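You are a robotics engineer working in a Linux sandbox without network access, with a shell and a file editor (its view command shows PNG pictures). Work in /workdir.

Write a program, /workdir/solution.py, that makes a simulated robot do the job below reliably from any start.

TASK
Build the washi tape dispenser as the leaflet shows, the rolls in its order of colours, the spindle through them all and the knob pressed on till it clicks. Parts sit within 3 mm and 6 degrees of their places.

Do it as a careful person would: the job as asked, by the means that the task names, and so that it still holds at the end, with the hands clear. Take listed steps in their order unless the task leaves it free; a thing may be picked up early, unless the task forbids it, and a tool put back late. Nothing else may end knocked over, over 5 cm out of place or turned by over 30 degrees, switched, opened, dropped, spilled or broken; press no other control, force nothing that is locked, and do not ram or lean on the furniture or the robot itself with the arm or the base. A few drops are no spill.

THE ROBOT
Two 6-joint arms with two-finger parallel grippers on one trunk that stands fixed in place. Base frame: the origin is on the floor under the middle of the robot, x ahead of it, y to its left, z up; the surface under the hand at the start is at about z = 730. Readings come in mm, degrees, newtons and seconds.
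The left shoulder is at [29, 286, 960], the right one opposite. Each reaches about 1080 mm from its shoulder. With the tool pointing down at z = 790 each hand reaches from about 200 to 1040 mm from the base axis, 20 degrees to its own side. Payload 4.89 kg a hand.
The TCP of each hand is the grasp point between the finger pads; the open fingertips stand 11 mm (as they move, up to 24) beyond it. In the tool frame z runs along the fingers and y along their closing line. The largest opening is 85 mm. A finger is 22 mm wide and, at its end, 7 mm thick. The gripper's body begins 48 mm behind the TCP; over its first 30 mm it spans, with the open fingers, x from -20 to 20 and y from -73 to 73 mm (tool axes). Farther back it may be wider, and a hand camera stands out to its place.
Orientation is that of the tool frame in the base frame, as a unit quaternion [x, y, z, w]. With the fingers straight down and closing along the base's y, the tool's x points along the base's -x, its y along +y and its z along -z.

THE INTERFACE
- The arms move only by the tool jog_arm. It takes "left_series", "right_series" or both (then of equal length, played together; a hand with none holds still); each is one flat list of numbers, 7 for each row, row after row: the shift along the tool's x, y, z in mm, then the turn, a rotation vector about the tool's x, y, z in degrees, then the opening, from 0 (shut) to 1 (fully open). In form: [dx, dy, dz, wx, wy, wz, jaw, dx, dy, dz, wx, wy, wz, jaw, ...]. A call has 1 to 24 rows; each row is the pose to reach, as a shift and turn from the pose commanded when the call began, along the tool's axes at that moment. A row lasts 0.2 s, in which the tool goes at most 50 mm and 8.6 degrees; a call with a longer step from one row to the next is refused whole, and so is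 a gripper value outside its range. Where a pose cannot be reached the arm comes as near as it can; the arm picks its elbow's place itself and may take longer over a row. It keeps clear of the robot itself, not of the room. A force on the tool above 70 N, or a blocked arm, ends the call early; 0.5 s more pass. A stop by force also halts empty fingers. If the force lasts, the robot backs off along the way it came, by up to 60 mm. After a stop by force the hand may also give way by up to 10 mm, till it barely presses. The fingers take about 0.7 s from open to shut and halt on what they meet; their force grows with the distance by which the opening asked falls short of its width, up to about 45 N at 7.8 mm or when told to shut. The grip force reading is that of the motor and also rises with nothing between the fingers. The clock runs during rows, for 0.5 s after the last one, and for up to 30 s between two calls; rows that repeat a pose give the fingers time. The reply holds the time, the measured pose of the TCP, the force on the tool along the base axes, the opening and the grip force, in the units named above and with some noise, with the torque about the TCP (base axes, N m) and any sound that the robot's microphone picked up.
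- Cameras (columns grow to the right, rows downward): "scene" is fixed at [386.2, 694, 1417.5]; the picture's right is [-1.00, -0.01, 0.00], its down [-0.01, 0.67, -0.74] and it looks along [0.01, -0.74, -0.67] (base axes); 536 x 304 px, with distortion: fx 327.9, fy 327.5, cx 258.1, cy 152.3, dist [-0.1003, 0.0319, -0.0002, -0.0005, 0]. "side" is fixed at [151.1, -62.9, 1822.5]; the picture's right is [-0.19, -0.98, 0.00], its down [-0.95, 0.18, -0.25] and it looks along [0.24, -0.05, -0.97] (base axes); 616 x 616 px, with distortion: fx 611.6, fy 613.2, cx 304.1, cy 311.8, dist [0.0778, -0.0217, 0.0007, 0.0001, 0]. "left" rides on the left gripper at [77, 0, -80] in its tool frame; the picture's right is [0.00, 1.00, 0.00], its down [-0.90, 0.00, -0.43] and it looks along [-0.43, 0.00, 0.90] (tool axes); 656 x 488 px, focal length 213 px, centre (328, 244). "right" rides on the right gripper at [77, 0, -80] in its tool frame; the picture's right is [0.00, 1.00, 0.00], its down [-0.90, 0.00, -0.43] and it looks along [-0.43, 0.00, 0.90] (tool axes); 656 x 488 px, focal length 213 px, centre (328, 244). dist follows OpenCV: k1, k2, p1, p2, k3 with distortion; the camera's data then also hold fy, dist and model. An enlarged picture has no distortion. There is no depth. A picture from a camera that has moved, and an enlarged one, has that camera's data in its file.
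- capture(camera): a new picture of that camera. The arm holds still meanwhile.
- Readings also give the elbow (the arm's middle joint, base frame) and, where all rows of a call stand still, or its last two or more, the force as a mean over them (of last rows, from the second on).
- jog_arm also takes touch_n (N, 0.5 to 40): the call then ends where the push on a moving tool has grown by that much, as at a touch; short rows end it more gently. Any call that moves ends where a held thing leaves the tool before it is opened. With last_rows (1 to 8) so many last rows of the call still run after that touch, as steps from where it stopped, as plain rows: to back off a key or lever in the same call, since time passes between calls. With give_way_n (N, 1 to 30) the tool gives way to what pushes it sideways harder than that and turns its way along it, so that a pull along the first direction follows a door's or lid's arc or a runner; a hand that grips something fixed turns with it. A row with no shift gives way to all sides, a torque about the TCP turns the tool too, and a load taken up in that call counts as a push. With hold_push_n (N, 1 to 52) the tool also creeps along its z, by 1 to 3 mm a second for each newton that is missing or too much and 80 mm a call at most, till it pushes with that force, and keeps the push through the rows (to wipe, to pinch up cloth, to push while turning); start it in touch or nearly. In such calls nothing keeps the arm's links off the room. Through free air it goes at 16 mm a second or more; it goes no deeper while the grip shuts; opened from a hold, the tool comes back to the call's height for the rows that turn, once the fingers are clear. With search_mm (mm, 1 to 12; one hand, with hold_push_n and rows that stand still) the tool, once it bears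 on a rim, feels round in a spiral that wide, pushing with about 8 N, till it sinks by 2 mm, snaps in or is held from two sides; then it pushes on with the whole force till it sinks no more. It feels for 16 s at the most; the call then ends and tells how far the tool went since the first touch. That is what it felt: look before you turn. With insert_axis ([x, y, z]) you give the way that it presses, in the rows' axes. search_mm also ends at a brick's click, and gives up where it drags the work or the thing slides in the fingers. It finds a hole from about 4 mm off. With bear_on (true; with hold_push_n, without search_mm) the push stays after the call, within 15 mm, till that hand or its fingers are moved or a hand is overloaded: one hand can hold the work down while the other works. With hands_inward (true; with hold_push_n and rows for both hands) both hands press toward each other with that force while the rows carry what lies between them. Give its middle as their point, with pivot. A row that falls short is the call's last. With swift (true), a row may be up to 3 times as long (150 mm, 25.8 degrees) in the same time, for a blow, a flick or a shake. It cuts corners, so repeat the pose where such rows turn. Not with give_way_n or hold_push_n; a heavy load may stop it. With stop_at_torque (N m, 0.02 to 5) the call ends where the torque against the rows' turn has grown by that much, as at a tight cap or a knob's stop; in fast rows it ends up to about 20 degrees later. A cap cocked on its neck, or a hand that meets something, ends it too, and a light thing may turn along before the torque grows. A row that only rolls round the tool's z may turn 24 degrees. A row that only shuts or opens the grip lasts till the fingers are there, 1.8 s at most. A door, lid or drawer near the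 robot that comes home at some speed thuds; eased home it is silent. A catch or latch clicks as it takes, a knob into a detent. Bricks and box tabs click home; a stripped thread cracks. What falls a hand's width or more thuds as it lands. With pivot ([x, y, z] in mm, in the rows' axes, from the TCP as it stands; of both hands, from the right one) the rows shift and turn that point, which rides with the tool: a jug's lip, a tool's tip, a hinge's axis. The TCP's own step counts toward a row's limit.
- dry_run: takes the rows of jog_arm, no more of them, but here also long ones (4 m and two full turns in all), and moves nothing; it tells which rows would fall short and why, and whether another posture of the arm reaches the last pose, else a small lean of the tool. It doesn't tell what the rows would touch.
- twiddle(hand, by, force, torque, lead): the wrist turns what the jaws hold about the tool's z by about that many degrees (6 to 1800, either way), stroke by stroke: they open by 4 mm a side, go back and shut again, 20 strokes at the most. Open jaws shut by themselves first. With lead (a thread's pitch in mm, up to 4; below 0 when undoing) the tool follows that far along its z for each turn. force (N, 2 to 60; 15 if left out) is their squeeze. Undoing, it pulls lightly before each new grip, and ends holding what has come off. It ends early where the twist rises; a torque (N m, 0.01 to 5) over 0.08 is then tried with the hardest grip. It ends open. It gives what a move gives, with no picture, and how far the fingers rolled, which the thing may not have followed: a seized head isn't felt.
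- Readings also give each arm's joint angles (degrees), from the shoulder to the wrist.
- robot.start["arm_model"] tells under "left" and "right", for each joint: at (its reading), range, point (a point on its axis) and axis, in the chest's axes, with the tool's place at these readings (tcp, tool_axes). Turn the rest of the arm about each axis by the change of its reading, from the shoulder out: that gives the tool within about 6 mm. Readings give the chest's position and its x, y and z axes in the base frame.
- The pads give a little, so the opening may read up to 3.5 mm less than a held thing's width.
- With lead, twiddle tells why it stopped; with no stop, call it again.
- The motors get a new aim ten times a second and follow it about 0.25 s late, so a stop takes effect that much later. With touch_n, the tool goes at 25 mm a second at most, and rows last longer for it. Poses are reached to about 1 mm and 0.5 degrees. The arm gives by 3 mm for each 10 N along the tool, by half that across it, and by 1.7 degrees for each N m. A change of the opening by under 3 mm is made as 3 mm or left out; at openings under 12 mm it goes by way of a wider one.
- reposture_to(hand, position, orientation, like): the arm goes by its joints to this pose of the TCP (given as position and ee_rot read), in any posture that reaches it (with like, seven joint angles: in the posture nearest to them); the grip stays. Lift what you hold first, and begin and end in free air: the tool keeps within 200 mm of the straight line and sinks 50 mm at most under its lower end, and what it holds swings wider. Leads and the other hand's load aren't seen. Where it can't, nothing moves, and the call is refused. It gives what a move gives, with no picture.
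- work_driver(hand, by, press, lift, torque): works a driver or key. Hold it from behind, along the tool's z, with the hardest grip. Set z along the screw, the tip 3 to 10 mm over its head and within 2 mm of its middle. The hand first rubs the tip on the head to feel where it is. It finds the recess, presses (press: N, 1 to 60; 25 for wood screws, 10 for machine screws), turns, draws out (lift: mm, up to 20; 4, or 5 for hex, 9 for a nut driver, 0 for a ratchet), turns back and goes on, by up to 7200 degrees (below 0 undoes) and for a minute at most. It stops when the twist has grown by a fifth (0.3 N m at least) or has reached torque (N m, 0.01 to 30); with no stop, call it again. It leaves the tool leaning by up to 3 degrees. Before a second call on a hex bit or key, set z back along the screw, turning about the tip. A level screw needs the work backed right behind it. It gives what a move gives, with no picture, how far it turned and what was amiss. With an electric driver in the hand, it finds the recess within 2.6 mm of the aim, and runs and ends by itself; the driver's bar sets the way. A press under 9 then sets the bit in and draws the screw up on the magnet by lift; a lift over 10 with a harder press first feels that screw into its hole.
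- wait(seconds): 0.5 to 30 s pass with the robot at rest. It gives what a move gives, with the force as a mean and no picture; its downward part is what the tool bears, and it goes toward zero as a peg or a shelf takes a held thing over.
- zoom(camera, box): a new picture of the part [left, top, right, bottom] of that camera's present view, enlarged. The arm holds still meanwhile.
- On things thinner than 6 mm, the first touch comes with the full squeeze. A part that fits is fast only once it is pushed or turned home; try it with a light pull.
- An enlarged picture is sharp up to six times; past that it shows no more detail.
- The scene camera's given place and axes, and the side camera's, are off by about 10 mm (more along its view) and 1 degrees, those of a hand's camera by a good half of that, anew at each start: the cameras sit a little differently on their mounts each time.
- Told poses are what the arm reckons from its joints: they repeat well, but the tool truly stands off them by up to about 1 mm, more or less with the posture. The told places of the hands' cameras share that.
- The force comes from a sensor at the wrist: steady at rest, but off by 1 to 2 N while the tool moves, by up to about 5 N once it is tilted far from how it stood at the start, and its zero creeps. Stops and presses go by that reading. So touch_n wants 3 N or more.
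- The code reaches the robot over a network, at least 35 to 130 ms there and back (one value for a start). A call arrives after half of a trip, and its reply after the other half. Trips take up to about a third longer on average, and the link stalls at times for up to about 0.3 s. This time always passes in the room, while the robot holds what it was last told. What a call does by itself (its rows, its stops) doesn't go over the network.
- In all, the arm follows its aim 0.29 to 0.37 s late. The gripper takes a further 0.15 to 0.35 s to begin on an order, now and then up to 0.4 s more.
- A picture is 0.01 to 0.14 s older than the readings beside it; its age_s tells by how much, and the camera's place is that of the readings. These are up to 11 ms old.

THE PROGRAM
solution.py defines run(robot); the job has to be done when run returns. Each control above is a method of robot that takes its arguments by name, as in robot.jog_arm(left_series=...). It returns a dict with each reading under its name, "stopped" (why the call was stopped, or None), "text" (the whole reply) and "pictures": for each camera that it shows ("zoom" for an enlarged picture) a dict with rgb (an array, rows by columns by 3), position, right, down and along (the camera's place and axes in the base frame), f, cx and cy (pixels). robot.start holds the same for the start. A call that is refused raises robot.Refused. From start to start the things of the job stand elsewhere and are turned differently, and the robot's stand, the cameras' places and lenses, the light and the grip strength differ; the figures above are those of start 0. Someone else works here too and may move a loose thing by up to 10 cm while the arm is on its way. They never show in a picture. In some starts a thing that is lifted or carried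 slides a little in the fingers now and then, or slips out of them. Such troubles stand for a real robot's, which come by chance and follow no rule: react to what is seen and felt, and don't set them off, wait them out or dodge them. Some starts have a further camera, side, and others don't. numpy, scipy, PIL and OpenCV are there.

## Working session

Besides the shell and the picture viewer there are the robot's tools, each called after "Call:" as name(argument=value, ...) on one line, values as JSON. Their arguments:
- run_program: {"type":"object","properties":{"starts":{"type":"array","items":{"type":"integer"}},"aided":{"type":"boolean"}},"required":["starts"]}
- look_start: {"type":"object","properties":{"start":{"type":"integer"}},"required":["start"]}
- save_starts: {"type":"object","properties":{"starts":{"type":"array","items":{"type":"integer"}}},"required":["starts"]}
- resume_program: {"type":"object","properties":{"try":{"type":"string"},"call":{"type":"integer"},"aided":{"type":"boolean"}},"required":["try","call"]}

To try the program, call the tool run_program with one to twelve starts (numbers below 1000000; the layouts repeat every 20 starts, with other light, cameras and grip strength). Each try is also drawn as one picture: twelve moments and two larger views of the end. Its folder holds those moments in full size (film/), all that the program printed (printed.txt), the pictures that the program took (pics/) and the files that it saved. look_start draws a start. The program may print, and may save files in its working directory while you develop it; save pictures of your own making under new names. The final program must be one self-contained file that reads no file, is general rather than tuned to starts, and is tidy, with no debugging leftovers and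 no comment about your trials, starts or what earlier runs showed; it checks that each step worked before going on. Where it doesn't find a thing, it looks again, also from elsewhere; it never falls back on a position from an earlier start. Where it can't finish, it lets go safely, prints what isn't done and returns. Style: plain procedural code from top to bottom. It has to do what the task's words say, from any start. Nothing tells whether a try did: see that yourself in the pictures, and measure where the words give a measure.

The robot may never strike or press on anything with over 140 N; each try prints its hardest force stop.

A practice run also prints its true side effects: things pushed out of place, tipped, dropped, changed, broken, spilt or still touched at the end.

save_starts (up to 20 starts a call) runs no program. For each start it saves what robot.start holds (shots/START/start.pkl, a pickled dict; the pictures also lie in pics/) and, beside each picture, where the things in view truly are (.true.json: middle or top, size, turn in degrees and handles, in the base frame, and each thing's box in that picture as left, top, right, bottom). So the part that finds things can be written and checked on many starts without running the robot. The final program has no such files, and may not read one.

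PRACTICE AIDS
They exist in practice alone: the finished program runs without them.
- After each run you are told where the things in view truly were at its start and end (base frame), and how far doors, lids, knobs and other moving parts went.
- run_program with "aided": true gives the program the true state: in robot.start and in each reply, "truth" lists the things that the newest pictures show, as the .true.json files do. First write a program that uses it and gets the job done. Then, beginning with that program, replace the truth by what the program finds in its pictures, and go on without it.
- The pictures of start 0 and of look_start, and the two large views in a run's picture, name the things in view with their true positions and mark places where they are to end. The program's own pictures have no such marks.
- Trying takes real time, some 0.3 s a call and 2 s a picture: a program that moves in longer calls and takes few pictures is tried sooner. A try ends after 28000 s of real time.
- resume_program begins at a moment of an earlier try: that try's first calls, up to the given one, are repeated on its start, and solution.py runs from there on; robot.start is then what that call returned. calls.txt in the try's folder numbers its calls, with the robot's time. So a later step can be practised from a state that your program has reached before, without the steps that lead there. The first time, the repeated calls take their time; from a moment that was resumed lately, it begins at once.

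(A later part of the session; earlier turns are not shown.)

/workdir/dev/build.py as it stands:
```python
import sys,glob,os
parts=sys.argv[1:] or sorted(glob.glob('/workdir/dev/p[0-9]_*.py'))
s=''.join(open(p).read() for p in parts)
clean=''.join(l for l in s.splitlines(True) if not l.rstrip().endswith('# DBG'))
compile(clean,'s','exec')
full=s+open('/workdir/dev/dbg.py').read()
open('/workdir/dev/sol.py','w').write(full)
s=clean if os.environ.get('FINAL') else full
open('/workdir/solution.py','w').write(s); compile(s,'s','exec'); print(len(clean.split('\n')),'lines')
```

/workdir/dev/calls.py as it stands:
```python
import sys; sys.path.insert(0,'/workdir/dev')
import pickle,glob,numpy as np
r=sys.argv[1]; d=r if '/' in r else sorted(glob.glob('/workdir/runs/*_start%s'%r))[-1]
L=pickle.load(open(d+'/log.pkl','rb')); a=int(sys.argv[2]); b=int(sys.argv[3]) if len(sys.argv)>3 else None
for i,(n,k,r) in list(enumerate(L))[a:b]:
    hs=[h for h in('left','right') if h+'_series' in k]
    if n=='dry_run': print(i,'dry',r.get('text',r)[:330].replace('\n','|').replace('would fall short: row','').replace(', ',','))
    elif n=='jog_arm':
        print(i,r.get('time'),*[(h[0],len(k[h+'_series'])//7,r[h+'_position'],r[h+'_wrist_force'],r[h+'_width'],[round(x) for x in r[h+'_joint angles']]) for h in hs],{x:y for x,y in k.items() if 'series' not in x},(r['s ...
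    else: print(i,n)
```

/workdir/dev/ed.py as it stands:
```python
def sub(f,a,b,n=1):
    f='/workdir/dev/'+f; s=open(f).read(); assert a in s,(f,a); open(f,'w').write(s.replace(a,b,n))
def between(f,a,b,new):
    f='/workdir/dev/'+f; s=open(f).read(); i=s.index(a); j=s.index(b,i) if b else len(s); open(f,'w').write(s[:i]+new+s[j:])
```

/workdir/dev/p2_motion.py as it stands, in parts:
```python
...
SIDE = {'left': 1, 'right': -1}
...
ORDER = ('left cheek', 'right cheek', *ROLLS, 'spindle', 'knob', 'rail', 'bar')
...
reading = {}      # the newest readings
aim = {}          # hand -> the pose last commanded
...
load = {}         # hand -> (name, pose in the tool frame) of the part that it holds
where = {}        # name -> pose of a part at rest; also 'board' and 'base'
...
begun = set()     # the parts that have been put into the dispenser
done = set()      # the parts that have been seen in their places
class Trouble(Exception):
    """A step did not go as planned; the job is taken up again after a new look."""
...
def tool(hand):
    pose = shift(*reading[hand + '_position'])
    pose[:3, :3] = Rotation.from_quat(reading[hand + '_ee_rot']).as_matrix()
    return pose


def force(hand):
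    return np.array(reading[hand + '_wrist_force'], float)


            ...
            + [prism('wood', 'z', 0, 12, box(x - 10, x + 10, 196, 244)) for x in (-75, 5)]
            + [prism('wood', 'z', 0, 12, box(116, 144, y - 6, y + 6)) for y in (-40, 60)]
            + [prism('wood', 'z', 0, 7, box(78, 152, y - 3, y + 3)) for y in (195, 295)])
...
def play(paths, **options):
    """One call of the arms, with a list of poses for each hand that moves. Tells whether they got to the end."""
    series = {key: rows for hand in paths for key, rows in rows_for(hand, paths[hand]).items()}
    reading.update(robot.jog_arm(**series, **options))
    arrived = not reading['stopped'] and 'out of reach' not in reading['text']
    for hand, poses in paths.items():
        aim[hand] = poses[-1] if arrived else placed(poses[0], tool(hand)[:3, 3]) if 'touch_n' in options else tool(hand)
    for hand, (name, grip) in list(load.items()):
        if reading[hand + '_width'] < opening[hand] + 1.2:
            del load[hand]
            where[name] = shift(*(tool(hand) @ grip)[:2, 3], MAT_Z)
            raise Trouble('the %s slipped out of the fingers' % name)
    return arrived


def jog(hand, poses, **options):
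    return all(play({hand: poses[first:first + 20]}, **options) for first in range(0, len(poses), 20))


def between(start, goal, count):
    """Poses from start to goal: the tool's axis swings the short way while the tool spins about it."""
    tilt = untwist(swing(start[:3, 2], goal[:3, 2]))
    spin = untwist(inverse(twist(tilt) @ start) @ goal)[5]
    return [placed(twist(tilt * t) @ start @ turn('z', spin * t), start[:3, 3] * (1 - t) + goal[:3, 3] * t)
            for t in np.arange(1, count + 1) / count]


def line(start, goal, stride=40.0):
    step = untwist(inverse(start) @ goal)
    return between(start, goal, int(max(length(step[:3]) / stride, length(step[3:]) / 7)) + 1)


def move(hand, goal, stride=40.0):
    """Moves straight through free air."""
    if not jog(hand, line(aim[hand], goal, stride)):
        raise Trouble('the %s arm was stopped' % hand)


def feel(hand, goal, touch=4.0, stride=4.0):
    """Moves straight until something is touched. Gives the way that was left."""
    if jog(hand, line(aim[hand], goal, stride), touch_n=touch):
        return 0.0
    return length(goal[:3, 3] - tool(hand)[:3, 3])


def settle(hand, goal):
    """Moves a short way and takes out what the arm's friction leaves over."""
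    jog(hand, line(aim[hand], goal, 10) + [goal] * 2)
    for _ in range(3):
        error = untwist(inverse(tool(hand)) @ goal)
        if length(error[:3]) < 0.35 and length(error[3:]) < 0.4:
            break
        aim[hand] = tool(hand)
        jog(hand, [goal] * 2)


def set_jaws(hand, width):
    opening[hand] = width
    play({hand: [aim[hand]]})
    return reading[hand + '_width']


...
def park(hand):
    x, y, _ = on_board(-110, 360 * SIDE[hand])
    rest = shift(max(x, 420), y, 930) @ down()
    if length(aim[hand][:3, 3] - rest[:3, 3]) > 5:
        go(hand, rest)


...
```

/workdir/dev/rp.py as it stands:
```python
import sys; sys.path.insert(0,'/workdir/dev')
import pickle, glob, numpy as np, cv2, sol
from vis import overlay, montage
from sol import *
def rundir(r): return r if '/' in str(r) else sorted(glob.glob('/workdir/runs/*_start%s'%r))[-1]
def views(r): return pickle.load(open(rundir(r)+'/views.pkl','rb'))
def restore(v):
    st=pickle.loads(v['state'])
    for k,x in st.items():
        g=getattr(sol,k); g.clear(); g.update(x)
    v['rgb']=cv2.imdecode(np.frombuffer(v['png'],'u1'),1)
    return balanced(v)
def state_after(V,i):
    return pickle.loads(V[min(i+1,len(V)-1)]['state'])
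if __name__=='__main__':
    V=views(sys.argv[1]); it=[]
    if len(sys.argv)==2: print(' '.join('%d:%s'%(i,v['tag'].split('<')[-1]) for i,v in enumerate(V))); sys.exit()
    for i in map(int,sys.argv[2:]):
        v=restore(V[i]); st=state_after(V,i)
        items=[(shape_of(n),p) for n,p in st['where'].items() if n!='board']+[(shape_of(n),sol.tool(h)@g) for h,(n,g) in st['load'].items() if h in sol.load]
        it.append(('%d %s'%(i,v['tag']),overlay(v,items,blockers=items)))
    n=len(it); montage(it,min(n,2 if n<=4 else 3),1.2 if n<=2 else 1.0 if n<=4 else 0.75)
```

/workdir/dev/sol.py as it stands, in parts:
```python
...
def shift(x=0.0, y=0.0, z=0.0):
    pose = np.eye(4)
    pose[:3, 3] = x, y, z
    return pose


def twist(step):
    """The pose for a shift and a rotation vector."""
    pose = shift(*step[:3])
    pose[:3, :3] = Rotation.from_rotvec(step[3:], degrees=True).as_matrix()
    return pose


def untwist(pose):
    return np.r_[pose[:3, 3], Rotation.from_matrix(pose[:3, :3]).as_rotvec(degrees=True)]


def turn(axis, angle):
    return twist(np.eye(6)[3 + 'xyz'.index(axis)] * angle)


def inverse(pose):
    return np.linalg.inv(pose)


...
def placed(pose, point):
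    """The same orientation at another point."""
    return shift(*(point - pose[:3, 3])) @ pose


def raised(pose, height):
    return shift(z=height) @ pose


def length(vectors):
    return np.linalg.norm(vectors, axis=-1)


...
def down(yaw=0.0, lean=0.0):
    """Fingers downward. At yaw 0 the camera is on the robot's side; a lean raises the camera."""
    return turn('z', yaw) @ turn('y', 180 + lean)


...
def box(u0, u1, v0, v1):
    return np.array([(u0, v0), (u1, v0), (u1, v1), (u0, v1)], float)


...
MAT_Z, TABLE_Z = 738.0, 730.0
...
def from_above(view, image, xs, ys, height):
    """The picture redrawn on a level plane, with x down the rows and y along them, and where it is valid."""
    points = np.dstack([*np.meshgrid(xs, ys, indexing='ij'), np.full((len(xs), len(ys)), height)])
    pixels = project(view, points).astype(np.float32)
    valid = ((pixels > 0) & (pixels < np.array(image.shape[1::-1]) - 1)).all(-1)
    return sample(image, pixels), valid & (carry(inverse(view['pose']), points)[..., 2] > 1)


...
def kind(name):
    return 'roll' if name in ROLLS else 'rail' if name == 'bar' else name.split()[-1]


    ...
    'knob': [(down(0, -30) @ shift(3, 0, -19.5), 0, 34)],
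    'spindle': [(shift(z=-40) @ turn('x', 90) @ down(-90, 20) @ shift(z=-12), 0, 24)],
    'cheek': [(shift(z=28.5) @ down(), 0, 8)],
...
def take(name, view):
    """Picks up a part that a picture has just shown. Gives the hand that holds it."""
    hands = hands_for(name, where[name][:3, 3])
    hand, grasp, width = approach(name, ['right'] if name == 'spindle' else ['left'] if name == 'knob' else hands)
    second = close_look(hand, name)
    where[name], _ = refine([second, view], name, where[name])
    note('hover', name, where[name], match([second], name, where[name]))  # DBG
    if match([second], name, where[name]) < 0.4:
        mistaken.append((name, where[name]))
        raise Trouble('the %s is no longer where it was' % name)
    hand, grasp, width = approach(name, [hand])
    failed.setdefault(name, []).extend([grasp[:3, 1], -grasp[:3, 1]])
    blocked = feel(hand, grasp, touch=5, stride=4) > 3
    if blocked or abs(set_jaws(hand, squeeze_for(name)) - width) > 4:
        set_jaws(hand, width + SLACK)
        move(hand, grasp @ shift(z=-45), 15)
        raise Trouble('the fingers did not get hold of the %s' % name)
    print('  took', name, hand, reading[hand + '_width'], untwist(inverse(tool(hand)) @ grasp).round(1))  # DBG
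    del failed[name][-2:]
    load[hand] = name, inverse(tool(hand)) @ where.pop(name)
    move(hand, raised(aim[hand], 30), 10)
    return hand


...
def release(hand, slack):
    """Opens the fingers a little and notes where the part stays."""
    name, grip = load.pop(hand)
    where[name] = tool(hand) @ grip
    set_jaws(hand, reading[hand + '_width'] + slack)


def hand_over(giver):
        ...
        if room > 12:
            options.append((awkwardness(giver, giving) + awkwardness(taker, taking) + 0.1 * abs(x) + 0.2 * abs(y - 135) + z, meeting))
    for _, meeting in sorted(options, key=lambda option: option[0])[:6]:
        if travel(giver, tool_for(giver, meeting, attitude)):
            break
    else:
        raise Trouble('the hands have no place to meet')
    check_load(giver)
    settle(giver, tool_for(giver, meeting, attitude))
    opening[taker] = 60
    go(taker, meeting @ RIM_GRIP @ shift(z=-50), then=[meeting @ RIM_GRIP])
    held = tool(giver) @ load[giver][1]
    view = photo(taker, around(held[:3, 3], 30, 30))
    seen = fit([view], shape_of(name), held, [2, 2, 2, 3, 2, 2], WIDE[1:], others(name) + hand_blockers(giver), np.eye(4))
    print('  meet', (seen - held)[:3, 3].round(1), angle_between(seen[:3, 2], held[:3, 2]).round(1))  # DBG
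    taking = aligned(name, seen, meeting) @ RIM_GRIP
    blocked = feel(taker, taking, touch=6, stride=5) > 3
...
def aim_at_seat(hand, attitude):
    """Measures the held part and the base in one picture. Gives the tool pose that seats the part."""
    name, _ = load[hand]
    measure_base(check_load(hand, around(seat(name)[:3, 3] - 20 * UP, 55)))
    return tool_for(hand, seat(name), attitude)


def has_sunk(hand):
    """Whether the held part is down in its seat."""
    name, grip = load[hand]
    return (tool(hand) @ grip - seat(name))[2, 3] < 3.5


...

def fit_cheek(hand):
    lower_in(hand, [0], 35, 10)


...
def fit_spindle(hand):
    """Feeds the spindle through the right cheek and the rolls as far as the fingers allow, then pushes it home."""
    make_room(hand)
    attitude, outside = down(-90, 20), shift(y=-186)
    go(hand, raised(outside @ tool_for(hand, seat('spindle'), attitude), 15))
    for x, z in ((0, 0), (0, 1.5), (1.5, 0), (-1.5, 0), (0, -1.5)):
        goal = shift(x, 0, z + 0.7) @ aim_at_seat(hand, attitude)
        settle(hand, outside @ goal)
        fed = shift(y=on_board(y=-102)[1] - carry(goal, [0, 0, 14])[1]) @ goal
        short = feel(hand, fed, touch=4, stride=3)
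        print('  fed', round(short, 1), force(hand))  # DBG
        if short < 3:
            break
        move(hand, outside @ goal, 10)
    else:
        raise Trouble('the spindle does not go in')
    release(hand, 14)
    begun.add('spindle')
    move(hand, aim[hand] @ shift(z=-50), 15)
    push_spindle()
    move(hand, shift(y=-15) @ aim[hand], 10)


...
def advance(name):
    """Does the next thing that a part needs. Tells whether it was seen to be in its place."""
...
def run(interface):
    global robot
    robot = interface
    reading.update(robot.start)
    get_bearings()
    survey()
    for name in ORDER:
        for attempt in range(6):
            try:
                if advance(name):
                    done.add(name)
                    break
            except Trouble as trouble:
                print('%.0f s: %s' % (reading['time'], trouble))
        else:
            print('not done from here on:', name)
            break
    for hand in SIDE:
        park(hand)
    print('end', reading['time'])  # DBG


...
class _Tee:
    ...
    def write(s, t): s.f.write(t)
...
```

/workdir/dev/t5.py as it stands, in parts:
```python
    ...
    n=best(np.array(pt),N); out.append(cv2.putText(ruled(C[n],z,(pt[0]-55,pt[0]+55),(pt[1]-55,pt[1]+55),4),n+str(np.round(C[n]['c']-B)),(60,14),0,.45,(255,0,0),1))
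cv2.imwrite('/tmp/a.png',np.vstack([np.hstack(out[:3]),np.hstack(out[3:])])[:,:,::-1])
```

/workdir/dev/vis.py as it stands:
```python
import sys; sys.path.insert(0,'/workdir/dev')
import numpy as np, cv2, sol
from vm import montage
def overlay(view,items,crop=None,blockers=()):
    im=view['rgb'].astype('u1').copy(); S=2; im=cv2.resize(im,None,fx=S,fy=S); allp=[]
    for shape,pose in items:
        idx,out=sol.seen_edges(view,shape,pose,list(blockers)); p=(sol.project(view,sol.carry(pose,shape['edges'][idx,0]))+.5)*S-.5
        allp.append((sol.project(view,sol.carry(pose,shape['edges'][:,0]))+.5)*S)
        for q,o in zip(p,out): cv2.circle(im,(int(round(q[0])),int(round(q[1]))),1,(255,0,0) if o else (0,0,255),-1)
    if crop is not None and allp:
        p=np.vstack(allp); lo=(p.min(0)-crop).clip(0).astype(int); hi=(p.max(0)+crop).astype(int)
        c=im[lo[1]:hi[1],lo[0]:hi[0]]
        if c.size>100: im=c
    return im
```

```bash
cd /workdir; python3 - <<'E'
import pickle,glob,re,collections
c=collections.Counter()
for f in glob.glob('runs/*/log.pkl'):
    L=pickle.load(open(f,'rb'))
    for e in L:
        if len(e)!=3: continue
        n,k,r=e
        if n=='jog_arm' and isinstance(r,dict):
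            for l in r.get('text','').split('\n'):
                if not l.startswith(('left_','right_','time','chest')):
                    c[re.sub(r'-?\d+(\.\d+)?','#',l)[:260]]+=1
for k,v in c.most_common(): print(v,k)
L=pickle.load(open('runs/014_start3/log.pkl','rb'))
print(L[70][2]['text'])
print(L[70][2].keys())
E
grep -h '>> call' runs/01[2-4]*/trace.txt | cut -c1-250 | head; python3 dev/calls.py 3 60 74 | cut -c1-220
```

```text
617 left joints allow a turn about the tool's z of: [#, #]
402 right joints allow a turn about the tool's z of: [#, #]
30 stopped in row # (left hand): the force on the tool changed by as much as was asked; the commanded pose now lies on the row's line, as far along as the tool got
4 the left tool went since the first touch: [#, #, #]
4 stopped in row # (right hand): the force on the tool changed by as much as was asked; the commanded pose now lies on the row's line, as far along as the tool got
4 the right forearm leant on something, up to # N
4 stops so far: #
3 stopped in row # (left hand): it sank and bears again, or is held from two sides; the commanded pose is now the measured one
2 stopped in row # (left hand): the held thing left the tool; the commanded pose is now the measured one
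2 hardest press of base, trunk or arm so far: # N
2 stopped in row # (right hand): the arm was blocked; the commanded pose is now the measured one
2 stopped in row # (right hand): the arm was blocked (forearm on something outside); the commanded pose is now the measured one
time: 112.8
left_position: [365.4, -93.0, 842.9]
left_ee_rot: [-0.002, 1.0, -0.002, 0.003]
left_wrist_force: [-0.3, 0.2, -0.2]
left_torque: [-0.03, -0.04, -0.01]
left_width: 18.2
left_finger_force: 0.1
left_joint angles: [46.3, 25.9, 0.0, 105.3, 131.5, 90.0, 46.4]
left_elbow: [183.0, 280.9, 1341.9]
right_position: [419.5, -530.0, 929.6]
right_ee_rot: [-0.001, 1.0, 0.001, 0.0]
right_wrist_force: [0.4, -0.4, 0.2]
right_torque: [0.07, 0.06, 0.01]
right_width: 85.1
right_finger_force: 0.0
right_joint angles: [-37.9, -11.2, 0.0, 132.7, 121.5, 90.0, -38.0]
right_elbow: [-1.0, -364.0, 1376.9]
left joints allow a turn about the tool's z of: [220.0, -120.0]
chest position: [0.2, -0.1, 959.9]
chest axes: [[1.0, 0.0, 0.0], [0.0, 1.0, 0.0], [0.0, 0.0, 1.0]]
dict_keys(['stopped', 'text', 'time', 'left_position', 'left_ee_rot', 'left_wrist_force', 'left_torque', 'left_width', 'left_finger_force', 'left_joint angles', 'left_elbow', 'right_position', 'right_ee_rot', 'right_wrist_force', 'right_torque', 'right_width', 'right_finger_force', 'right_joint angles', 'right_elbow', "left joints allow a turn about the tool's z of", 'chest position', 'chest axes', 'truth'])
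   >> call 70 ['the left tool went since the first touch: [-0.5, 0.0, -8.9]', 'stopped in row 2 (left hand): it sank and bears again, or is held from two sides; the commanded pose is now the measured one']
   >> call 88 ['stopped in row 7 (left hand): the held thing left the tool; the commanded pose is now the measured one']
   >> call 102 ['the left tool went since the first touch: [-0.1, -0.1, -8.4]', 'stopped in row 2 (left hand): it sank and bears again, or is held from two sides; the commanded pose is now the measured one']
   >> call 237 ['the left tool went since the first touch: [-0.4, 0.7, -11.2]']
   >> call 365 ['stopped in row 4 (left hand): the held thing left the tool; the commanded pose is now the measured one']
   >> call 498 ['the left tool went since the first touch: [1.7, -2.6, -7.2]', 'stopped in row 2 (left hand): it sank and bears again, or is held from two sides; the commanded pose is now the measured one']
60 99.9 ('l', 14, [365.9, -94.1, 841.9], [-0.4, -0.2, 0.1], 8.0, [46, 26, 0, 105, 132, 90, 46]) {} 
61 zoom
62 101.2 ('l', 1, [365.9, -94.2, 842.1], [-0.1, 0.2, 0.1], 8.0, [46, 26, 0, 105, 131, 90, 46]) {} 
63 102.9 ('l', 5, [365.7, -93.8, 822.0], [-0.1, -0.1, 0.3], 8.0, [46, 28, 0, 106, 134, 90, 46]) {'touch_n': 5} 
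64 104.2 ('l', 3, [365.7, -93.7, 821.9], [-0.1, -0.1, 0.4], 8.0, [46, 28, 0, 106, 134, 90, 46]) {} 
65 105.3 ('l', 2, [366.6, -93.2, 821.9], [0.0, -0.5, 0.4], 8.0, [46, 28, 0, 106, 134, 90, 46]) {} 
66 106.4 ('l', 2, [365.9, -93.7, 822.9], [-0.2, -0.3, 0.3], 8.0, [46, 28, 0, 106, 134, 90, 46]) {} 
67 107.5 ('l', 2, [365.6, -93.6, 821.9], [-0.4, 0.0, 0.0], 8.0, [46, 28, 0, 106, 134, 90, 46]) {} 
68 110.0 ('l', 10, [365.9, -93.5, 807.9], [0.0, 0.1, 0.8], 8.0, [46, 29, 0, 107, 136, 90, 46]) {'touch_n': 4.0} stopped in row 10 (left hand): the force on the tool changed by as muc
69 111.3 ('l', 1, [365.9, -93.5, 807.9], [-0.2, 0.4, 0.5], 18.2, [46, 29, 0, 107, 136, 90, 46]) {} 
70 112.8 ('l', 4, [365.4, -93.0, 842.9], [-0.3, 0.2, -0.2], 18.2, [46, 26, 0, 105, 132, 90, 46]) {} 
71 dry every row is in reach
72 114.4 ('l', 4, [412.6, -92.5, 899.4], [-0.4, -0.3, -0.7], 18.2, [43, 24, 0, 98, 122, 90, 43]) {} 
73 zoom
```

```bash
cd /workdir; cat > dev/t14.py <<'E'
import sys; sys.path.insert(0,'/workdir/dev')
import pickle,glob,numpy as np
from sol import twist,untwist,inverse,shift,Rotation,length,placed
np.set_printoptions(suppress=True,linewidth=200,precision=2)
r=sys.argv[1]; d=r if '/' in r else sorted(glob.glob('/workdir/runs/*_start%s'%r))[-1]
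L=pickle.load(open(d+'/log.pkl','rb'))
def tl(r,h):
    p=shift(*r[h+'_position']); p[:3,:3]=Rotation.from_quat(r[h+'_ee_rot']).as_matrix(); return p
cmd={h:tl(L[0][2],h) for h in('left','right')}
a,b=int(sys.argv[2]),int(sys.argv[3])
for i,(n,k,r) in enumerate(L):
    if n!='jog_arm' or 'refused' in r: continue
    for h in cmd:
        if h+'_series' in k:
            rows=np.array(k[h+'_series']).reshape(-1,7); s=cmd[h]; g=s@twist(rows[-1,:6]); t=tl(r,h); tag=''
            if r['stopped'] and "row's line" in r['stopped']:
                u=(g-s)[:3,3]; f=(t-s)[:3,3]@u/(u@u); g=placed(g,s[:3,3]+f*u); tag='touch'
            elif r['stopped'] or 'search_mm' in k: g=t; tag='reset'
            cmd[h]=g
            if a<=i<b: print(i,h[0],len(rows),'mv',(g-s)[:3,3].round(1),'err',(t-g)[:3,3].round(1),untwist(inverse(g)@t)[3:].round(1),tag)
E
python3 dev/t14.py 3 40 200
```

```text
42 l 11 mv [ 76.3 331.6 -38. ] err [-0.7  0.4  0.2] [ 0.1  0.2 -0. ] 
44 r 4 mv [-32.2  88.2  38. ] err [-0.4  0.3  0. ] [ 0.2  0.  -0. ] 
47 r 5 mv [ 32.2 -87.8 -38. ] err [-0.6 -0.3 -0.1] [-0.1  0.  -0.1] 
49 l 9 mv [ -95.8 -172.7  -38.1] err [-0.   0.1 -0. ] [ 0.1  0.2 -0.1] 
52 l 9 mv [-33.6  33.  -47.4] err [-0.7  0.1 -0.1] [ 0.1 -0.2 -0.1] 
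55 l 1 mv [-0.1 -0.   0. ] err [-0.6  0.1 -0. ] [ 0.2 -0.2  0. ] 
56 l 12 mv [  0.1  -0.2 -45. ] err [-0.4 -0.3  0.5] [ 0.2 -0.2  0. ] 
57 l 1 mv [-0.  0.  0.] err [-0.5 -0.3  0.4] [ 0.2 -0.2  0. ] 
58 l 3 mv [-0.  0. 30.] err [-0.7 -0.   0.3] [ 0.2 -0.2  0. ] 
60 l 14 mv [  75.6 -143.8   12.8] err [-0.2 -0.4 -0.5] [ 0.4  0.1 -0.2] 
62 l 1 mv [-0.1  0.3 -0.3] err [-0.1 -0.8  0. ] [ 0.   0.1 -0.2] 
63 l 5 mv [  0.   0. -20.] err [-0.3 -0.4 -0.1] [ 0.   0.1 -0.2] 
64 l 3 mv [0. 0. 0.] err [-0.3 -0.3 -0.2] [ 0.   0.1 -0.2] 
65 l 2 mv [0.3 0.3 0.2] err [ 0.3 -0.1 -0.4] [ 0.1  0.1 -0.3] 
66 l 2 mv [-0.6 -0.2  0.2] err [ 0.3 -0.3  0.4] [0.1 0.2 0.1] 
67 l 2 mv [ 0.1  0.3 -0.8] err [-0.1 -0.5  0.2] [ 0.2  0.3 -0. ] 
68 l 10 mv [  0.    0.  -13.8] err [ 0.1 -0.4 -0. ] [ 0.2  0.1 -0. ] touch
69 l 1 mv [-0.  0.  0.] err [ 0.1 -0.4 -0. ] [ 0.2  0.3 -0. ] 
70 l 4 mv [-0.1 -0.1 35. ] err [-0.2  0.1 -0. ] [ 0.2  0.1 -0. ] 
72 l 4 mv [46.8  0.6 56.8] err [ 0.1  0.1 -0.3] [0.2 0.1 0. ] 
75 l 8 mv [ 149.8 -190.3   -7.6] err [ 0.1  0.2 -0.4] [0.1 0.1 0. ] 
78 l 9 mv [-12.6   6.8  56.2] err [-0.4  0.6 -0.2] [0.  0.  0.1] 
81 l 13 mv [-146.7  359.4  -56.6] err [-0.1  0.2 -0.3] [0.1 0.  0.1] 
84 l 9 mv [-32.7 -32.5 -47. ] err [-0.2  0.1 -0.3] [-0.2  0.3 -0.1] 
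87 l 1 mv [-0.   0.1  0. ] err [-0.1  0.1 -0.3] [-0.1  0.3 -0.1] 
88 l 12 mv [  0.1   0.2 -45.1] err [-0.3  0.3 -0.2] [-0.1  0.3 -0.1] 
89 l 1 mv [ 0. -0.  0.] err [-0.2  0.3 -0.1] [-0.1  0.3 -0.1] 
90 l 3 mv [-0.1 -0.1 30. ] err [-0.3  0.4 -0.2] [-0.1  0.3 -0.1] 
92 l 17 mv [  -3.4 -295.9   12.6] err [-0.5  0.2 -0.2] [ 0.1 -0.1 -0.1] 
94 l 1 mv [ 0.5 -0.9 -0.9] err [-0.1  0.5 -0.1] [-0.2  0.   0.1] 
95 l 6 mv [  0.1   0.  -20. ] err [-0.   0.   0.1] [-0.2  0.   0.1] 
96 l 3 mv [ 0. -0.  0.] err [-0.   0.   0.2] [-0.2  0.   0.1] 
97 l 2 mv [-0.1 -0.4  0.1] err [0.  0.5 0.1] [-0.   0.2 -0.1] 
98 l 2 mv [-0.1 -0.4  0.1] err [ 0.1  1.  -0.2] [ 0.1  0.4 -0.2] 
99 l 2 mv [-0.1 -0.5  0.2] err [ 0.1  0.  -0.8] [-0.1  0.3 -0.2] 
100 l 10 mv [ 0.   0.  -5.8] err [-0.2  0.3 -0. ] [-0.1  0.3 -0.2] touch
102 l 2 mv [-0.2  0.  -8.5] err [0. 0. 0.] [-0. -0. -0.] reset
103 l 1 mv [0. 0. 0.] err [-0.  0.  0.] [-0. -0. -0.] 
104 l 4 mv [ 0.  0. 35.] err [-0.1  0.3 -0.6] [ 0.1  0.  -0. ] 
106 l 9 mv [32.4 33.3 57.2] err [-0.1  0.5 -0. ] [ 0.2  0.1 -0. ] 
109 l 12 mv [ 20.6 403.8  30.3] err [-1.1 -0.  -0.8] [ 0.1 -0.1  0.1] 
111 r 10 mv [-101.4  -46.   -64.6] err [-0.9  0.2  0.1] [ 0.   0.1 -0.2] 
114 r 8 mv [-59.7  45.1 -61.6] err [-1.   0.2  0.2] [0.  0.1 0. ] 
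117 r 1 mv [ 1.2  1.6 -0. ] err [-0.3 -0.1 -0.1] [ 0.1 -0.   0. ] 
118 r 12 mv [-18.8  10.8 -39.7] err [-0.2  0.2 -0.4] [ 0.1 -0.   0. ] 
119 r 1 mv [0. 0. 0.] err [-0.1  0.1 -0.3] [ 0.1 -0.   0. ] 
120 r 4 mv [ 0.  0. 30.] err [-0.1  0.2 -0.3] [ 0.1 -0.   0. ] 
122 r 14 mv [194.5 198.5  38. ] err [-1.3  0.5  0.3] [0.2 0.  0.1] 
124 r 3 mv [ 0.3 -0.7  0.9] err [-0.6  0.3  0.1] [ 0.1  0.2 -0.3] 
125 r 2 mv [ 0.4 -0.4  0. ] err [-1.   0.8 -0. ] [0.1 0.1 0. ] 
126 r 2 mv [ 0.4 -0.4  0.1] err [-0.9  0.3 -0.1] [ 0.1 -0.3 -0.1] 
127 r 2 mv [-0.1  0.5  0.1] err [-0.8 -0.1 -0.2] [ 0.1 -0.2 -0.3] 
129 l 17 mv [   6.2 -464.7  -51. ] err [-0.1  0.2  0.1] [-0.2 -0.3 -0.4] 
131 l 10 mv [  0.1 -25.2 -42.5] err [ 0.1 -0.4  0. ] [0.2 0.  0. ] 
132 l 1 mv [-0.  0.  0.] err [ 0.1 -0.3  0.1] [-0.1  0.  -0.4] 
133 r 1 mv [0. 0. 0.] err [-0.8 -0.1 -0.2] [-0.   0.2 -0. ] 
134 r 3 mv [ 26.8 -41.6  24. ] err [-0.9  0.7  0.2] [-0.1  0.1  0.1] 
136 r 12 mv [ -41.9 -167.9   73. ] err [-0.5  0.3  0.1] [-0.2  0.2 -0.3] 
138 l 7 mv [-60.3 185.2  10.8] err [-0.6 -0.1 -0. ] [ 0.1 -0.1  0.1] 
140 l 1 mv [-0.2  1.3  1.9] err [-0.4  0.3 -0.3] [0.2 0.1 0.1] 
141 l 10 mv [ -0.   0. -40.] err [-0.1 -0.3 -0.3] [0.2 0.1 0.1] 
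142 l 3 mv [0. 0. 0.] err [-0.1 -0.4 -0.1] [0.2 0.1 0.1] 
143 l 2 mv [0.  0.4 0.1] err [-0.1 -0.7 -0.2] [-0.1 -0.2 -0.2] 
144 l 2 mv [0.1 0.3 0.1] err [ 0.   0.4 -0.4] [ 0.1 -0.1 -0. ] 
145 l 2 mv [-0.2 -1.   0.2] err [-0.1  0.1 -0.7] [0.2 0.  0.1] 
146 l 10 mv [  0.    0.  -16.8] err [ 0.2 -0.2  0. ] [0.2 0.  0.1] touch
147 l 1 mv [0. 0. 0.] err [ 0.1 -0.2  0. ] [0.2 0.  0.1] 
148 l 6 mv [-0.1 -0.1 55. ] err [-0.   0.4 -0.2] [0.2 0.  0.1] 
150 l 4 mv [ -0.1 -46.5  49.5] err [-0.4  0.1  0.2] [0.1 0.1 0. ] 
153 l 14 mv [ 54.3 350.2  33.2] err [-0.8  0.5 -0.7] [ 0.1  0.2 -0.4] 
155 r 18 mv [-192.2  545.2  -64.8] err [-3.2 -0.3  1.4] [-0.3  0.1 -0.2] 
158 r 5 mv [ -0.5 -47.3 -56.4] err [-3.2  0.1  1.7] [-0.3 -0.1 -0.4] 
161 r 2 mv [ 0.1  0.1 -0. ] err [-3.  -0.1  1.4] [-0.3 -0.1 -0.2] 
162 r 12 mv [ -0.3   0.3 -45.3] err [-3.  -0.7  1.6] [-0.3 -0.1 -0.2] 
163 r 1 mv [-0.  0.  0.] err [-3.  -0.7  1.7] [-0.3 -0.1 -0.2] 
164 r 4 mv [ 0.1 -0.  30. ] err [-2.9 -0.6  1.4] [-0.3 -0.1 -0.2] 
166 r 20 mv [ 186.2 -272.9   62.2] err [-2.   0.6 -0. ] [-0.2  0.3 -0.2] 
167 r 2 mv [ 10.2 -15.1 -20.1] err [-2.2  0.4  0.4] [-0.1  0.4  0.3] 
169 r 3 mv [-0.7 -1.2 -1.9] err [-1.6  0.3  0.2] [-0.1  0.6  0.2] 
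170 r 2 mv [ 0.6  0.1 -0.4] err [-1.7  0.9  0.6] [-0.3  0.6 -0. ] 
171 r 2 mv [ 0.1 -0.6 -0.3] err [-2.1  0.3  0.3] [0.2 0.1 0.2] 
172 r 2 mv [0.3 0.6 0.3] err [-1.5  0.5 -0.3] [-0.3  0.2 -0.1] 
174 l 17 mv [   5.9 -464.6  -51.7] err [0.  0.2 0.4] [ 0.   0.1 -0.1] 
176 l 10 mv [  1.3 -23.9 -43. ] err [ 0.2  0.  -0.1] [ 0.  -0.2  0.1] 
177 l 1 mv [-0. -0. -0.] err [ 0.2  0.1 -0. ] [-0.1 -0.1 -0.2] 
178 r 1 mv [0. 0. 0.] err [-1.8  0.7 -0.3] [-0.2  0.2 -0.1] 
179 r 3 mv [ -0.4 -47.9  27. ] err [-1.8  0.2  0.6] [-0.2  0.1  0. ] 
181 r 11 mv [  -3.8 -161.2   68.8] err [-0.6  0.6  0.7] [-0.3  0.2 -0.3] 
183 l 6 mv [-61.5 165.   11.3] err [-0.3  0.5 -0.2] [ 0.2  0.  -0.2] 
185 l 1 mv [0.3 1.6 1.2] err [ 0.3 -0.4 -0.2] [-0.1 -0.1 -0.1] 
186 l 10 mv [  0.1   0.1 -40. ] err [-0.1 -0.3 -0.1] [-0.  -0.1 -0.1] 
187 l 3 mv [ 0. -0.  0.] err [-0.2 -0.2 -0. ] [-0.  -0.1 -0.1] 
188 l 2 mv [0.4 0.  0.1] err [-0.5 -0.2 -0.1] [-0.1 -0.2 -0.2] 
189 l 2 mv [0.4 0.  0.1] err [-0.   0.4 -0.4] [-0.2 -0.2 -0.2] 
190 l 2 mv [-0.5 -0.7  0.3] err [-0.3  0.2 -0.4] [-0.2 -0.3 -0.3] 
191 l 10 mv [ -0.    0.1 -16.5] err [ 0.3 -0.6 -0. ] [-0.2 -0.3 -0.3] touch
192 l 1 mv [0. 0. 0.] err [ 0.4 -0.6  0.1] [-0.2 -0.3 -0.3] 
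193 l 6 mv [ 0.2 -0.2 55. ] err [-0.1 -0.1  0.1] [-0.2 -0.3 -0.3] 
195 l 9 mv [ 32.9 -33.4  50.2] err [-0.4  0.   0.4] [ 0.  -0.  -0.2] 
198 l 10 mv [ 22.4 355.8  33.7] err [-0.8  0.6 -0.7] [ 0.2  0.2 -0.1] 
```

```bash
cd /workdir; cat > dev/t15.py <<'E'
from rp import *
V=views(3)
it=[]
for i,h in ((94,12),(94,0),(95,12),(95,0)):
    v=restore(V[i]); b=sol.where['board'][:3,3]
    xs=np.arange(95,165,.125)+b[0]; ys=np.arange(-100,110,.125)+b[1]
    im,_=from_above(v,v['rgb'],xs[::-1],ys[::-1],MAT_Z+h); im=im.copy()
    for y in range(-100,110,10):
        c=int((110-y)*8); cv2.line(im,(c,0),(c,12),(255,255,0),1); cv2.putText(im,str(y),(c-12,26),0,.45,(255,255,0),1)
    for x in range(100,165,10):
        r=int((165-x)*8); cv2.line(im,(0,r),(12,r),(255,255,0),1); cv2.putText(im,str(x),(14,r),0,.45,(255,255,0),1)
    it.append(im); print(v['pose'][:3,3]-b)
cv2.imwrite('/tmp/a.png',cv2.resize(np.vstack([it[0],it[2]]),None,fx=.8,fy=.8)[...,::-1])
E
cd dev; python3 t15.py
```

```text
[104.83354654 -18.28727341 215.16317243]
[104.83354654 -18.28727341 215.16317243]
[128.68600477 -12.41019096 167.81774387]
[128.68600477 -12.41019096 167.81774387]
```

View /tmp/a.png

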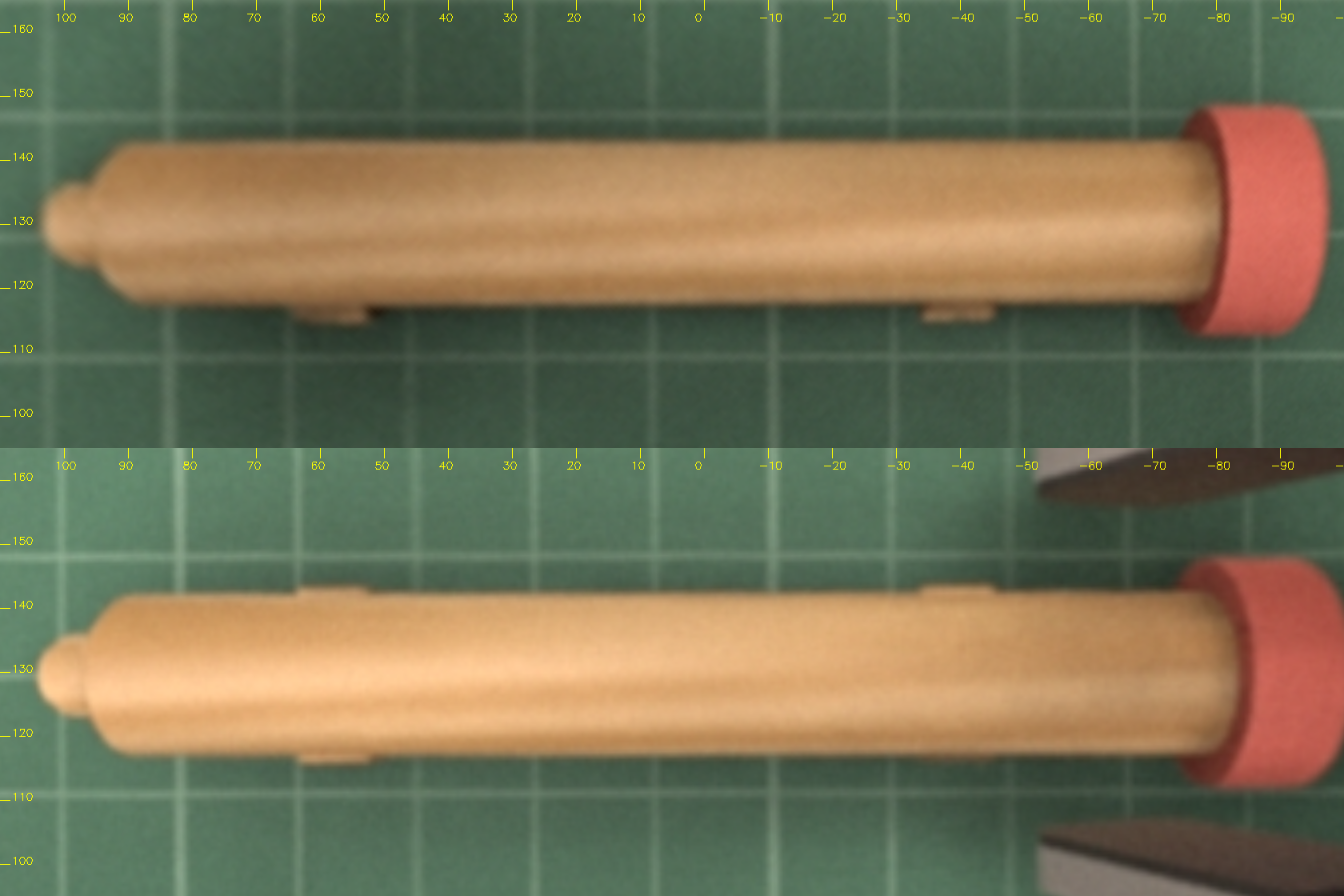

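```bash
cd /workdir; sed -n '1,4p;560,570p' runs/014_start3/calls.txt | cut -c1-150; python3 dev/calls.py 3 558 568 | cut -c1-150; tail -30 runs/014_start3/printed.txt | cut -c1-300
```

```text
1 1.6 s jog_arm
2 2.7 s jog_arm
3 5.2 s jog_arm
4 7.9 s jog_arm
560 781.2 s dry_run
561 784.3 s jog_arm
562 784.4 s dry_run
563 787.9 s jog_arm
564 788.0 s zoom
565 788.3 s dry_run
566 793.0 s jog_arm
567 794.3 s jog_arm
568 794.3 s zoom
569 794.9 s dry_run
570 795.8 s jog_arm
558 780.5 ('l', 13, [411.2, -228.2, 899.7], [-0.4, -0.1, 0.5], 55.9, [51, 38, 0, 75, 113, 90, 51]) {} 
559 zoom
560 dry every row is in reach
561 784.3 ('l', 12, [418.5, 190.0, 929.9], [-0.6, -0.2, -0.6], 55.9, [14, -4, 0, 126, 123, 90, 14]) {} 
562 dry every row is in reach
563 787.9 ('r', 14, [526.8, -130.8, 879.8], [0.6, -0.2, 1.2], 51.3, [18, 17, 0, 112, 129, 90, -27]) {} 
564 zoom
565 dry every row is in reach
566 793.0 ('r', 20, [495.5, -227.9, 879.7], [1.3, 0.8, 0.8], 38.0, [-4, 6, 0, 128, 133, 68, 85]) {} 
567 794.3 ('r', 3, [495.9, -227.6, 808.0], [1.3, 0.3, 1.0], 38.0, [-4, 16, 0, 132, 146, 68, 85]) {} 
450 s: the teal is no longer where it was
511 s: the teal slipped out of the fingers
746 s: the purple cannot be made out in the fingers
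756 s: the purple cannot be made out in the fingers
803 s: the fingers did not get hold of the spindle
817 s: the fingers did not get hold of the spindle
830 s: the fingers did not get hold of the spindle
843 s: the fingers did not get hold of the spindle
857 s: the spindle cannot be made out in the fingers
859 s: the spindle cannot be made out in the fingers
not done from here on: spindle
end 863.6
```

```bash
cd /workdir/dev
python3 - <<'E'
from ed import *
sub('p2_motion.py',"""        aim[hand] = poses[-1] if arrived else placed(poses[0], tool(hand)[:3, 3]) if 'touch_n' in options else tool(hand)
""","""        if arrived:
            aim[hand] = poses[-1]
        elif "row's line" in reading['text']:
            way, gone = (poses[-1] - aim[hand])[:3, 3], (tool(hand) - aim[hand])[:3, 3]
            aim[hand] = placed(poses[0], aim[hand][:3, 3] + way * (gone @ way) / (way @ way + 1e-9))
        else:
            aim[hand] = tool(hand)
""")
between('p2_motion.py','def jog(','def between(','''def jog(hand, poses, **options):
    """Follows a path of any length. The rows are relative, so the aim is kept true by the readings."""
    for first in range(0, len(poses), 20):
        start = aim[hand]
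        if not play({hand: poses[first:first + 20]}, **options):
            return False
        far = length((aim[hand] - start)[:3, 3]) > 100
        error = untwist(inverse(aim[hand]) @ tool(hand))
        aim[hand] = aim[hand] @ twist(error * np.repeat([0.9 if far else 0.5, 0.25], 3))
    return True


''')
between('p2_motion.py','def settle(','def set_jaws','')
sub('p2_motion.py',"box(116, 144, y - 6, y + 6)) for y in (-40, 60)","box(116, 144, y - 5.5, y + 5.5)) for y in (-39.5, 58.5)")
sub('p7_grip.py',"[(shift(z=-40) @ turn('x', 90) @ down(-90, 20) @ shift(z=-12), 0, 24)]","[(shift(z=-61) @ turn('x', 90) @ down(-90, 15) @ shift(z=-16), 0, 24)]")
sub('p7_grip.py',"""    load[hand] = name, inverse(tool(hand)) @ where.pop(name)
""","""    load[hand] = name, shift(*(inverse(tool(hand)) @ grasp)[:3, 3] * [1, 0, 1]) @ inverse(grasp) @ where.pop(name)
""")
sub('p7_grip.py',"    settle(giver, tool_for","    move(giver, tool_for")
between('p8_build.py','    for _ in range(3):\n        goal = aim_at_seat','def fit_cheek','''    for nudge in (0, 0.6, -0.6, 1.2, -1.2, 1.8, -1.8):
        goal = shift(y=nudge) @ aim_at_seat(hand, attitude)
        move(hand, raised(goal, above))
        any(feel(hand, raised(goal, height), stride=3) for height in (24, 14, -4))
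        print('  lower', name, nudge, (tool(hand) - goal)[:3, 3].round(1), force(hand))  # DBG
        if kind(name) == 'cheek' and not has_sunk(hand) and tool(hand)[2, 3] < goal[2, 3] + 14:
            play({hand: [aim[hand]] * 2}, hold_push_n=8, search_mm=3, insert_axis=list(-aim[hand][2, :3]))
            aim[hand] = placed(aim[hand], tool(hand)[:3, 3])
            print('  searched', name, (tool(hand) - goal)[:3, 3].round(1), force(hand))  # DBG
        if has_sunk(hand):
            release(hand, slack)
            begun.add(name)
            move(hand, raised(aim[hand], above), 10)
            return
        move(hand, raised(goal, above), 10)
    raise Trouble('the %s does not go into its place' % name)


''')
sub('p8_build.py',"down(-90, 20), shift(y=-186)","down(-90, 15), shift(y=-186)")
sub('p8_build.py',"settle(hand, outside @ goal)","move(hand, outside @ goal)",2)
between('p8_build.py','    for name in ORDER:\n        for attempt',None,'''    for name in ORDER:
        for attempt in range(8 * (name not in done)):
            try:
                if advance(name):
                    done.add(name)
                    break
            except Trouble as trouble:
                print('%.0f s: %s' % (reading['time'], trouble))
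        if name not in done:
            print('not done from here on:', name)
            break
    for hand in SIDE:
        park(hand)
    print('end', reading['time'])  # DBG
''')
s=open('build.py').read()
s=s.replace("open('/workdir/dev/sol.py'","""if os.environ.get('RESUME'):
    import pickle,base64
    d,i=os.environ['RESUME'].split(':'); v=pickle.load(open('/workdir/runs/'+d+'/views.pkl','rb'))[int(i)]
    resume='''
import base64
def get_bearings():
    for k, x in _pk.loads(base64.b64decode(%r)).items():
        if k != 'reading': globals()[k].update(x)
def survey(): pass
'''%base64.b64encode(v['state'])
    print('resume at call',v['call']-1)
else: resume=''
open('/workdir/dev/sol.py'""").replace("else full\n","else full+resume\n")
open('build.py','w').write(s)
E
RESUME=014_start3:94 python3 build.py
```

```text
resume at call 563
1377 lines
```

```bash
cd /workdir/dev; sed -i "s/        if k != 'reading': globals()\[k\].update(x)/&\n    for h in SIDE: aim[h] = tool(h)/" build.py; RESUME=014_start3:94 python3 build.py; tail -8 ../solution.py | cut -c1-100
```

```text
resume at call 563
1377 lines
    _pk.dump(rec.log, open('log.pkl', 'wb'))

import base64
def get_bearings():
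    for k, x in _pk.loads(base64.b64decode(b'gASVFiMAAAAAAAB9lCiMBXdoZXJllH2UKIwFYm9hcmSUjBZudW1weS5
        if k != 'reading': globals()[k].update(x)
    for h in SIDE: aim[h] = tool(h)
def survey(): pass
```

Call:
resume_program(try="014_start3", call=563, aided=true)

```text
start 3: the program ran to its end; ended at 865 s after 66 calls; force stops 0; side effects: none; picture: runs/015_start3/film.png
truly, at the start (base frame, mm): white cheek middle [370.0, 50.0, 766.0], turned 0.0 degrees; white cheek middle [290.0, 50.0, 766.0], turned 0.0 degrees; pink washi roll middle [232.0, -513.0, 745.0], turned -144.0 degrees; orange washi roll middle [229.0, -31.0, 745.0], turned 47.0 degrees; yellow washi roll middle [522.0, -324.0, 745.0], turned 173.0 degrees; green washi roll middle [308.0, -358.0, 745.0], turned -166.0 degrees; teal washi roll middle [318.0, -581.0, 743.0], turned -13.0 degrees; blue washi roll middle [425.0, -496.0, 745.0], turned 99.0 degrees; purple washi roll middle [255.0, -228.0, 745.0], turned -125.0 degrees; wooden spindle middle [495.0, -166.0, 756.0], turned -87.0 degrees; gold front bar middle [343.0, 224.0, 744.0], turned -19.0 degrees; wooden back rail middle [517.0, 161.0, 744.0], turned 110.0 degrees; red end knob middle [241.0, -109.0, 746.0], turned 92.0 degrees; red ribbon reel middle [500.0, -670.0, 739.0], turned -90.0 degrees; blue ribbon reel middle [595.0, -665.0, 739.0], turned -90.0 degrees; white ribbon reel middle [552.0, -732.0, 739.0], turned -90.0 degrees
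truly, at the end (base frame, mm): white cheek middle [365.0, -245.0, 774.0], turned -90.0 degrees; white cheek middle [365.0, -93.0, 774.0], turned 90.0 degrees; pink washi roll middle [365.0, -111.0, 779.0], turned 180.0 degrees; orange washi roll middle [365.0, -130.0, 779.0], turned 0.0 degrees; yellow washi roll middle [365.0, -150.0, 779.0], turned 180.0 degrees; green washi roll middle [365.0, -170.0, 779.0], turned 180.0 degrees; teal washi roll middle [365.0, -189.0, 779.0], turned 180.0 degrees; blue washi roll middle [365.0, -208.0, 779.0], turned 180.0 degrees; purple washi roll middle [365.0, -228.0, 779.0], turned 0.0 degrees; wooden spindle middle [365.0, -173.0, 779.0], turned -4.0 degrees; gold front bar middle [343.0, 224.0, 744.0], turned -19.0 degrees; wooden back rail middle [517.0, 161.0, 744.0], turned 110.0 degrees; red end knob middle [241.0, -109.0, 746.0], turned 92.0 degrees; shut purple tin middle [500.0, 330.0, 740.0], turned -78.0 degrees; red ribbon reel middle [500.0, -670.0, 739.0], turned -90.0 degrees; blue ribbon reel middle [595.0, -665.0, 739.0], turned -90.0 degrees
848 s: no hand can get at the spindle
855 s: no hand can get at the spindle
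856 s: no hand can get at the spindle
858 s: no hand can get at the spindle
859 s: no hand can get at the spindle
860 s: no hand can get at the spindle
862 s: no hand can get at the spindle
not done from here on: spindle
end 865.0
```

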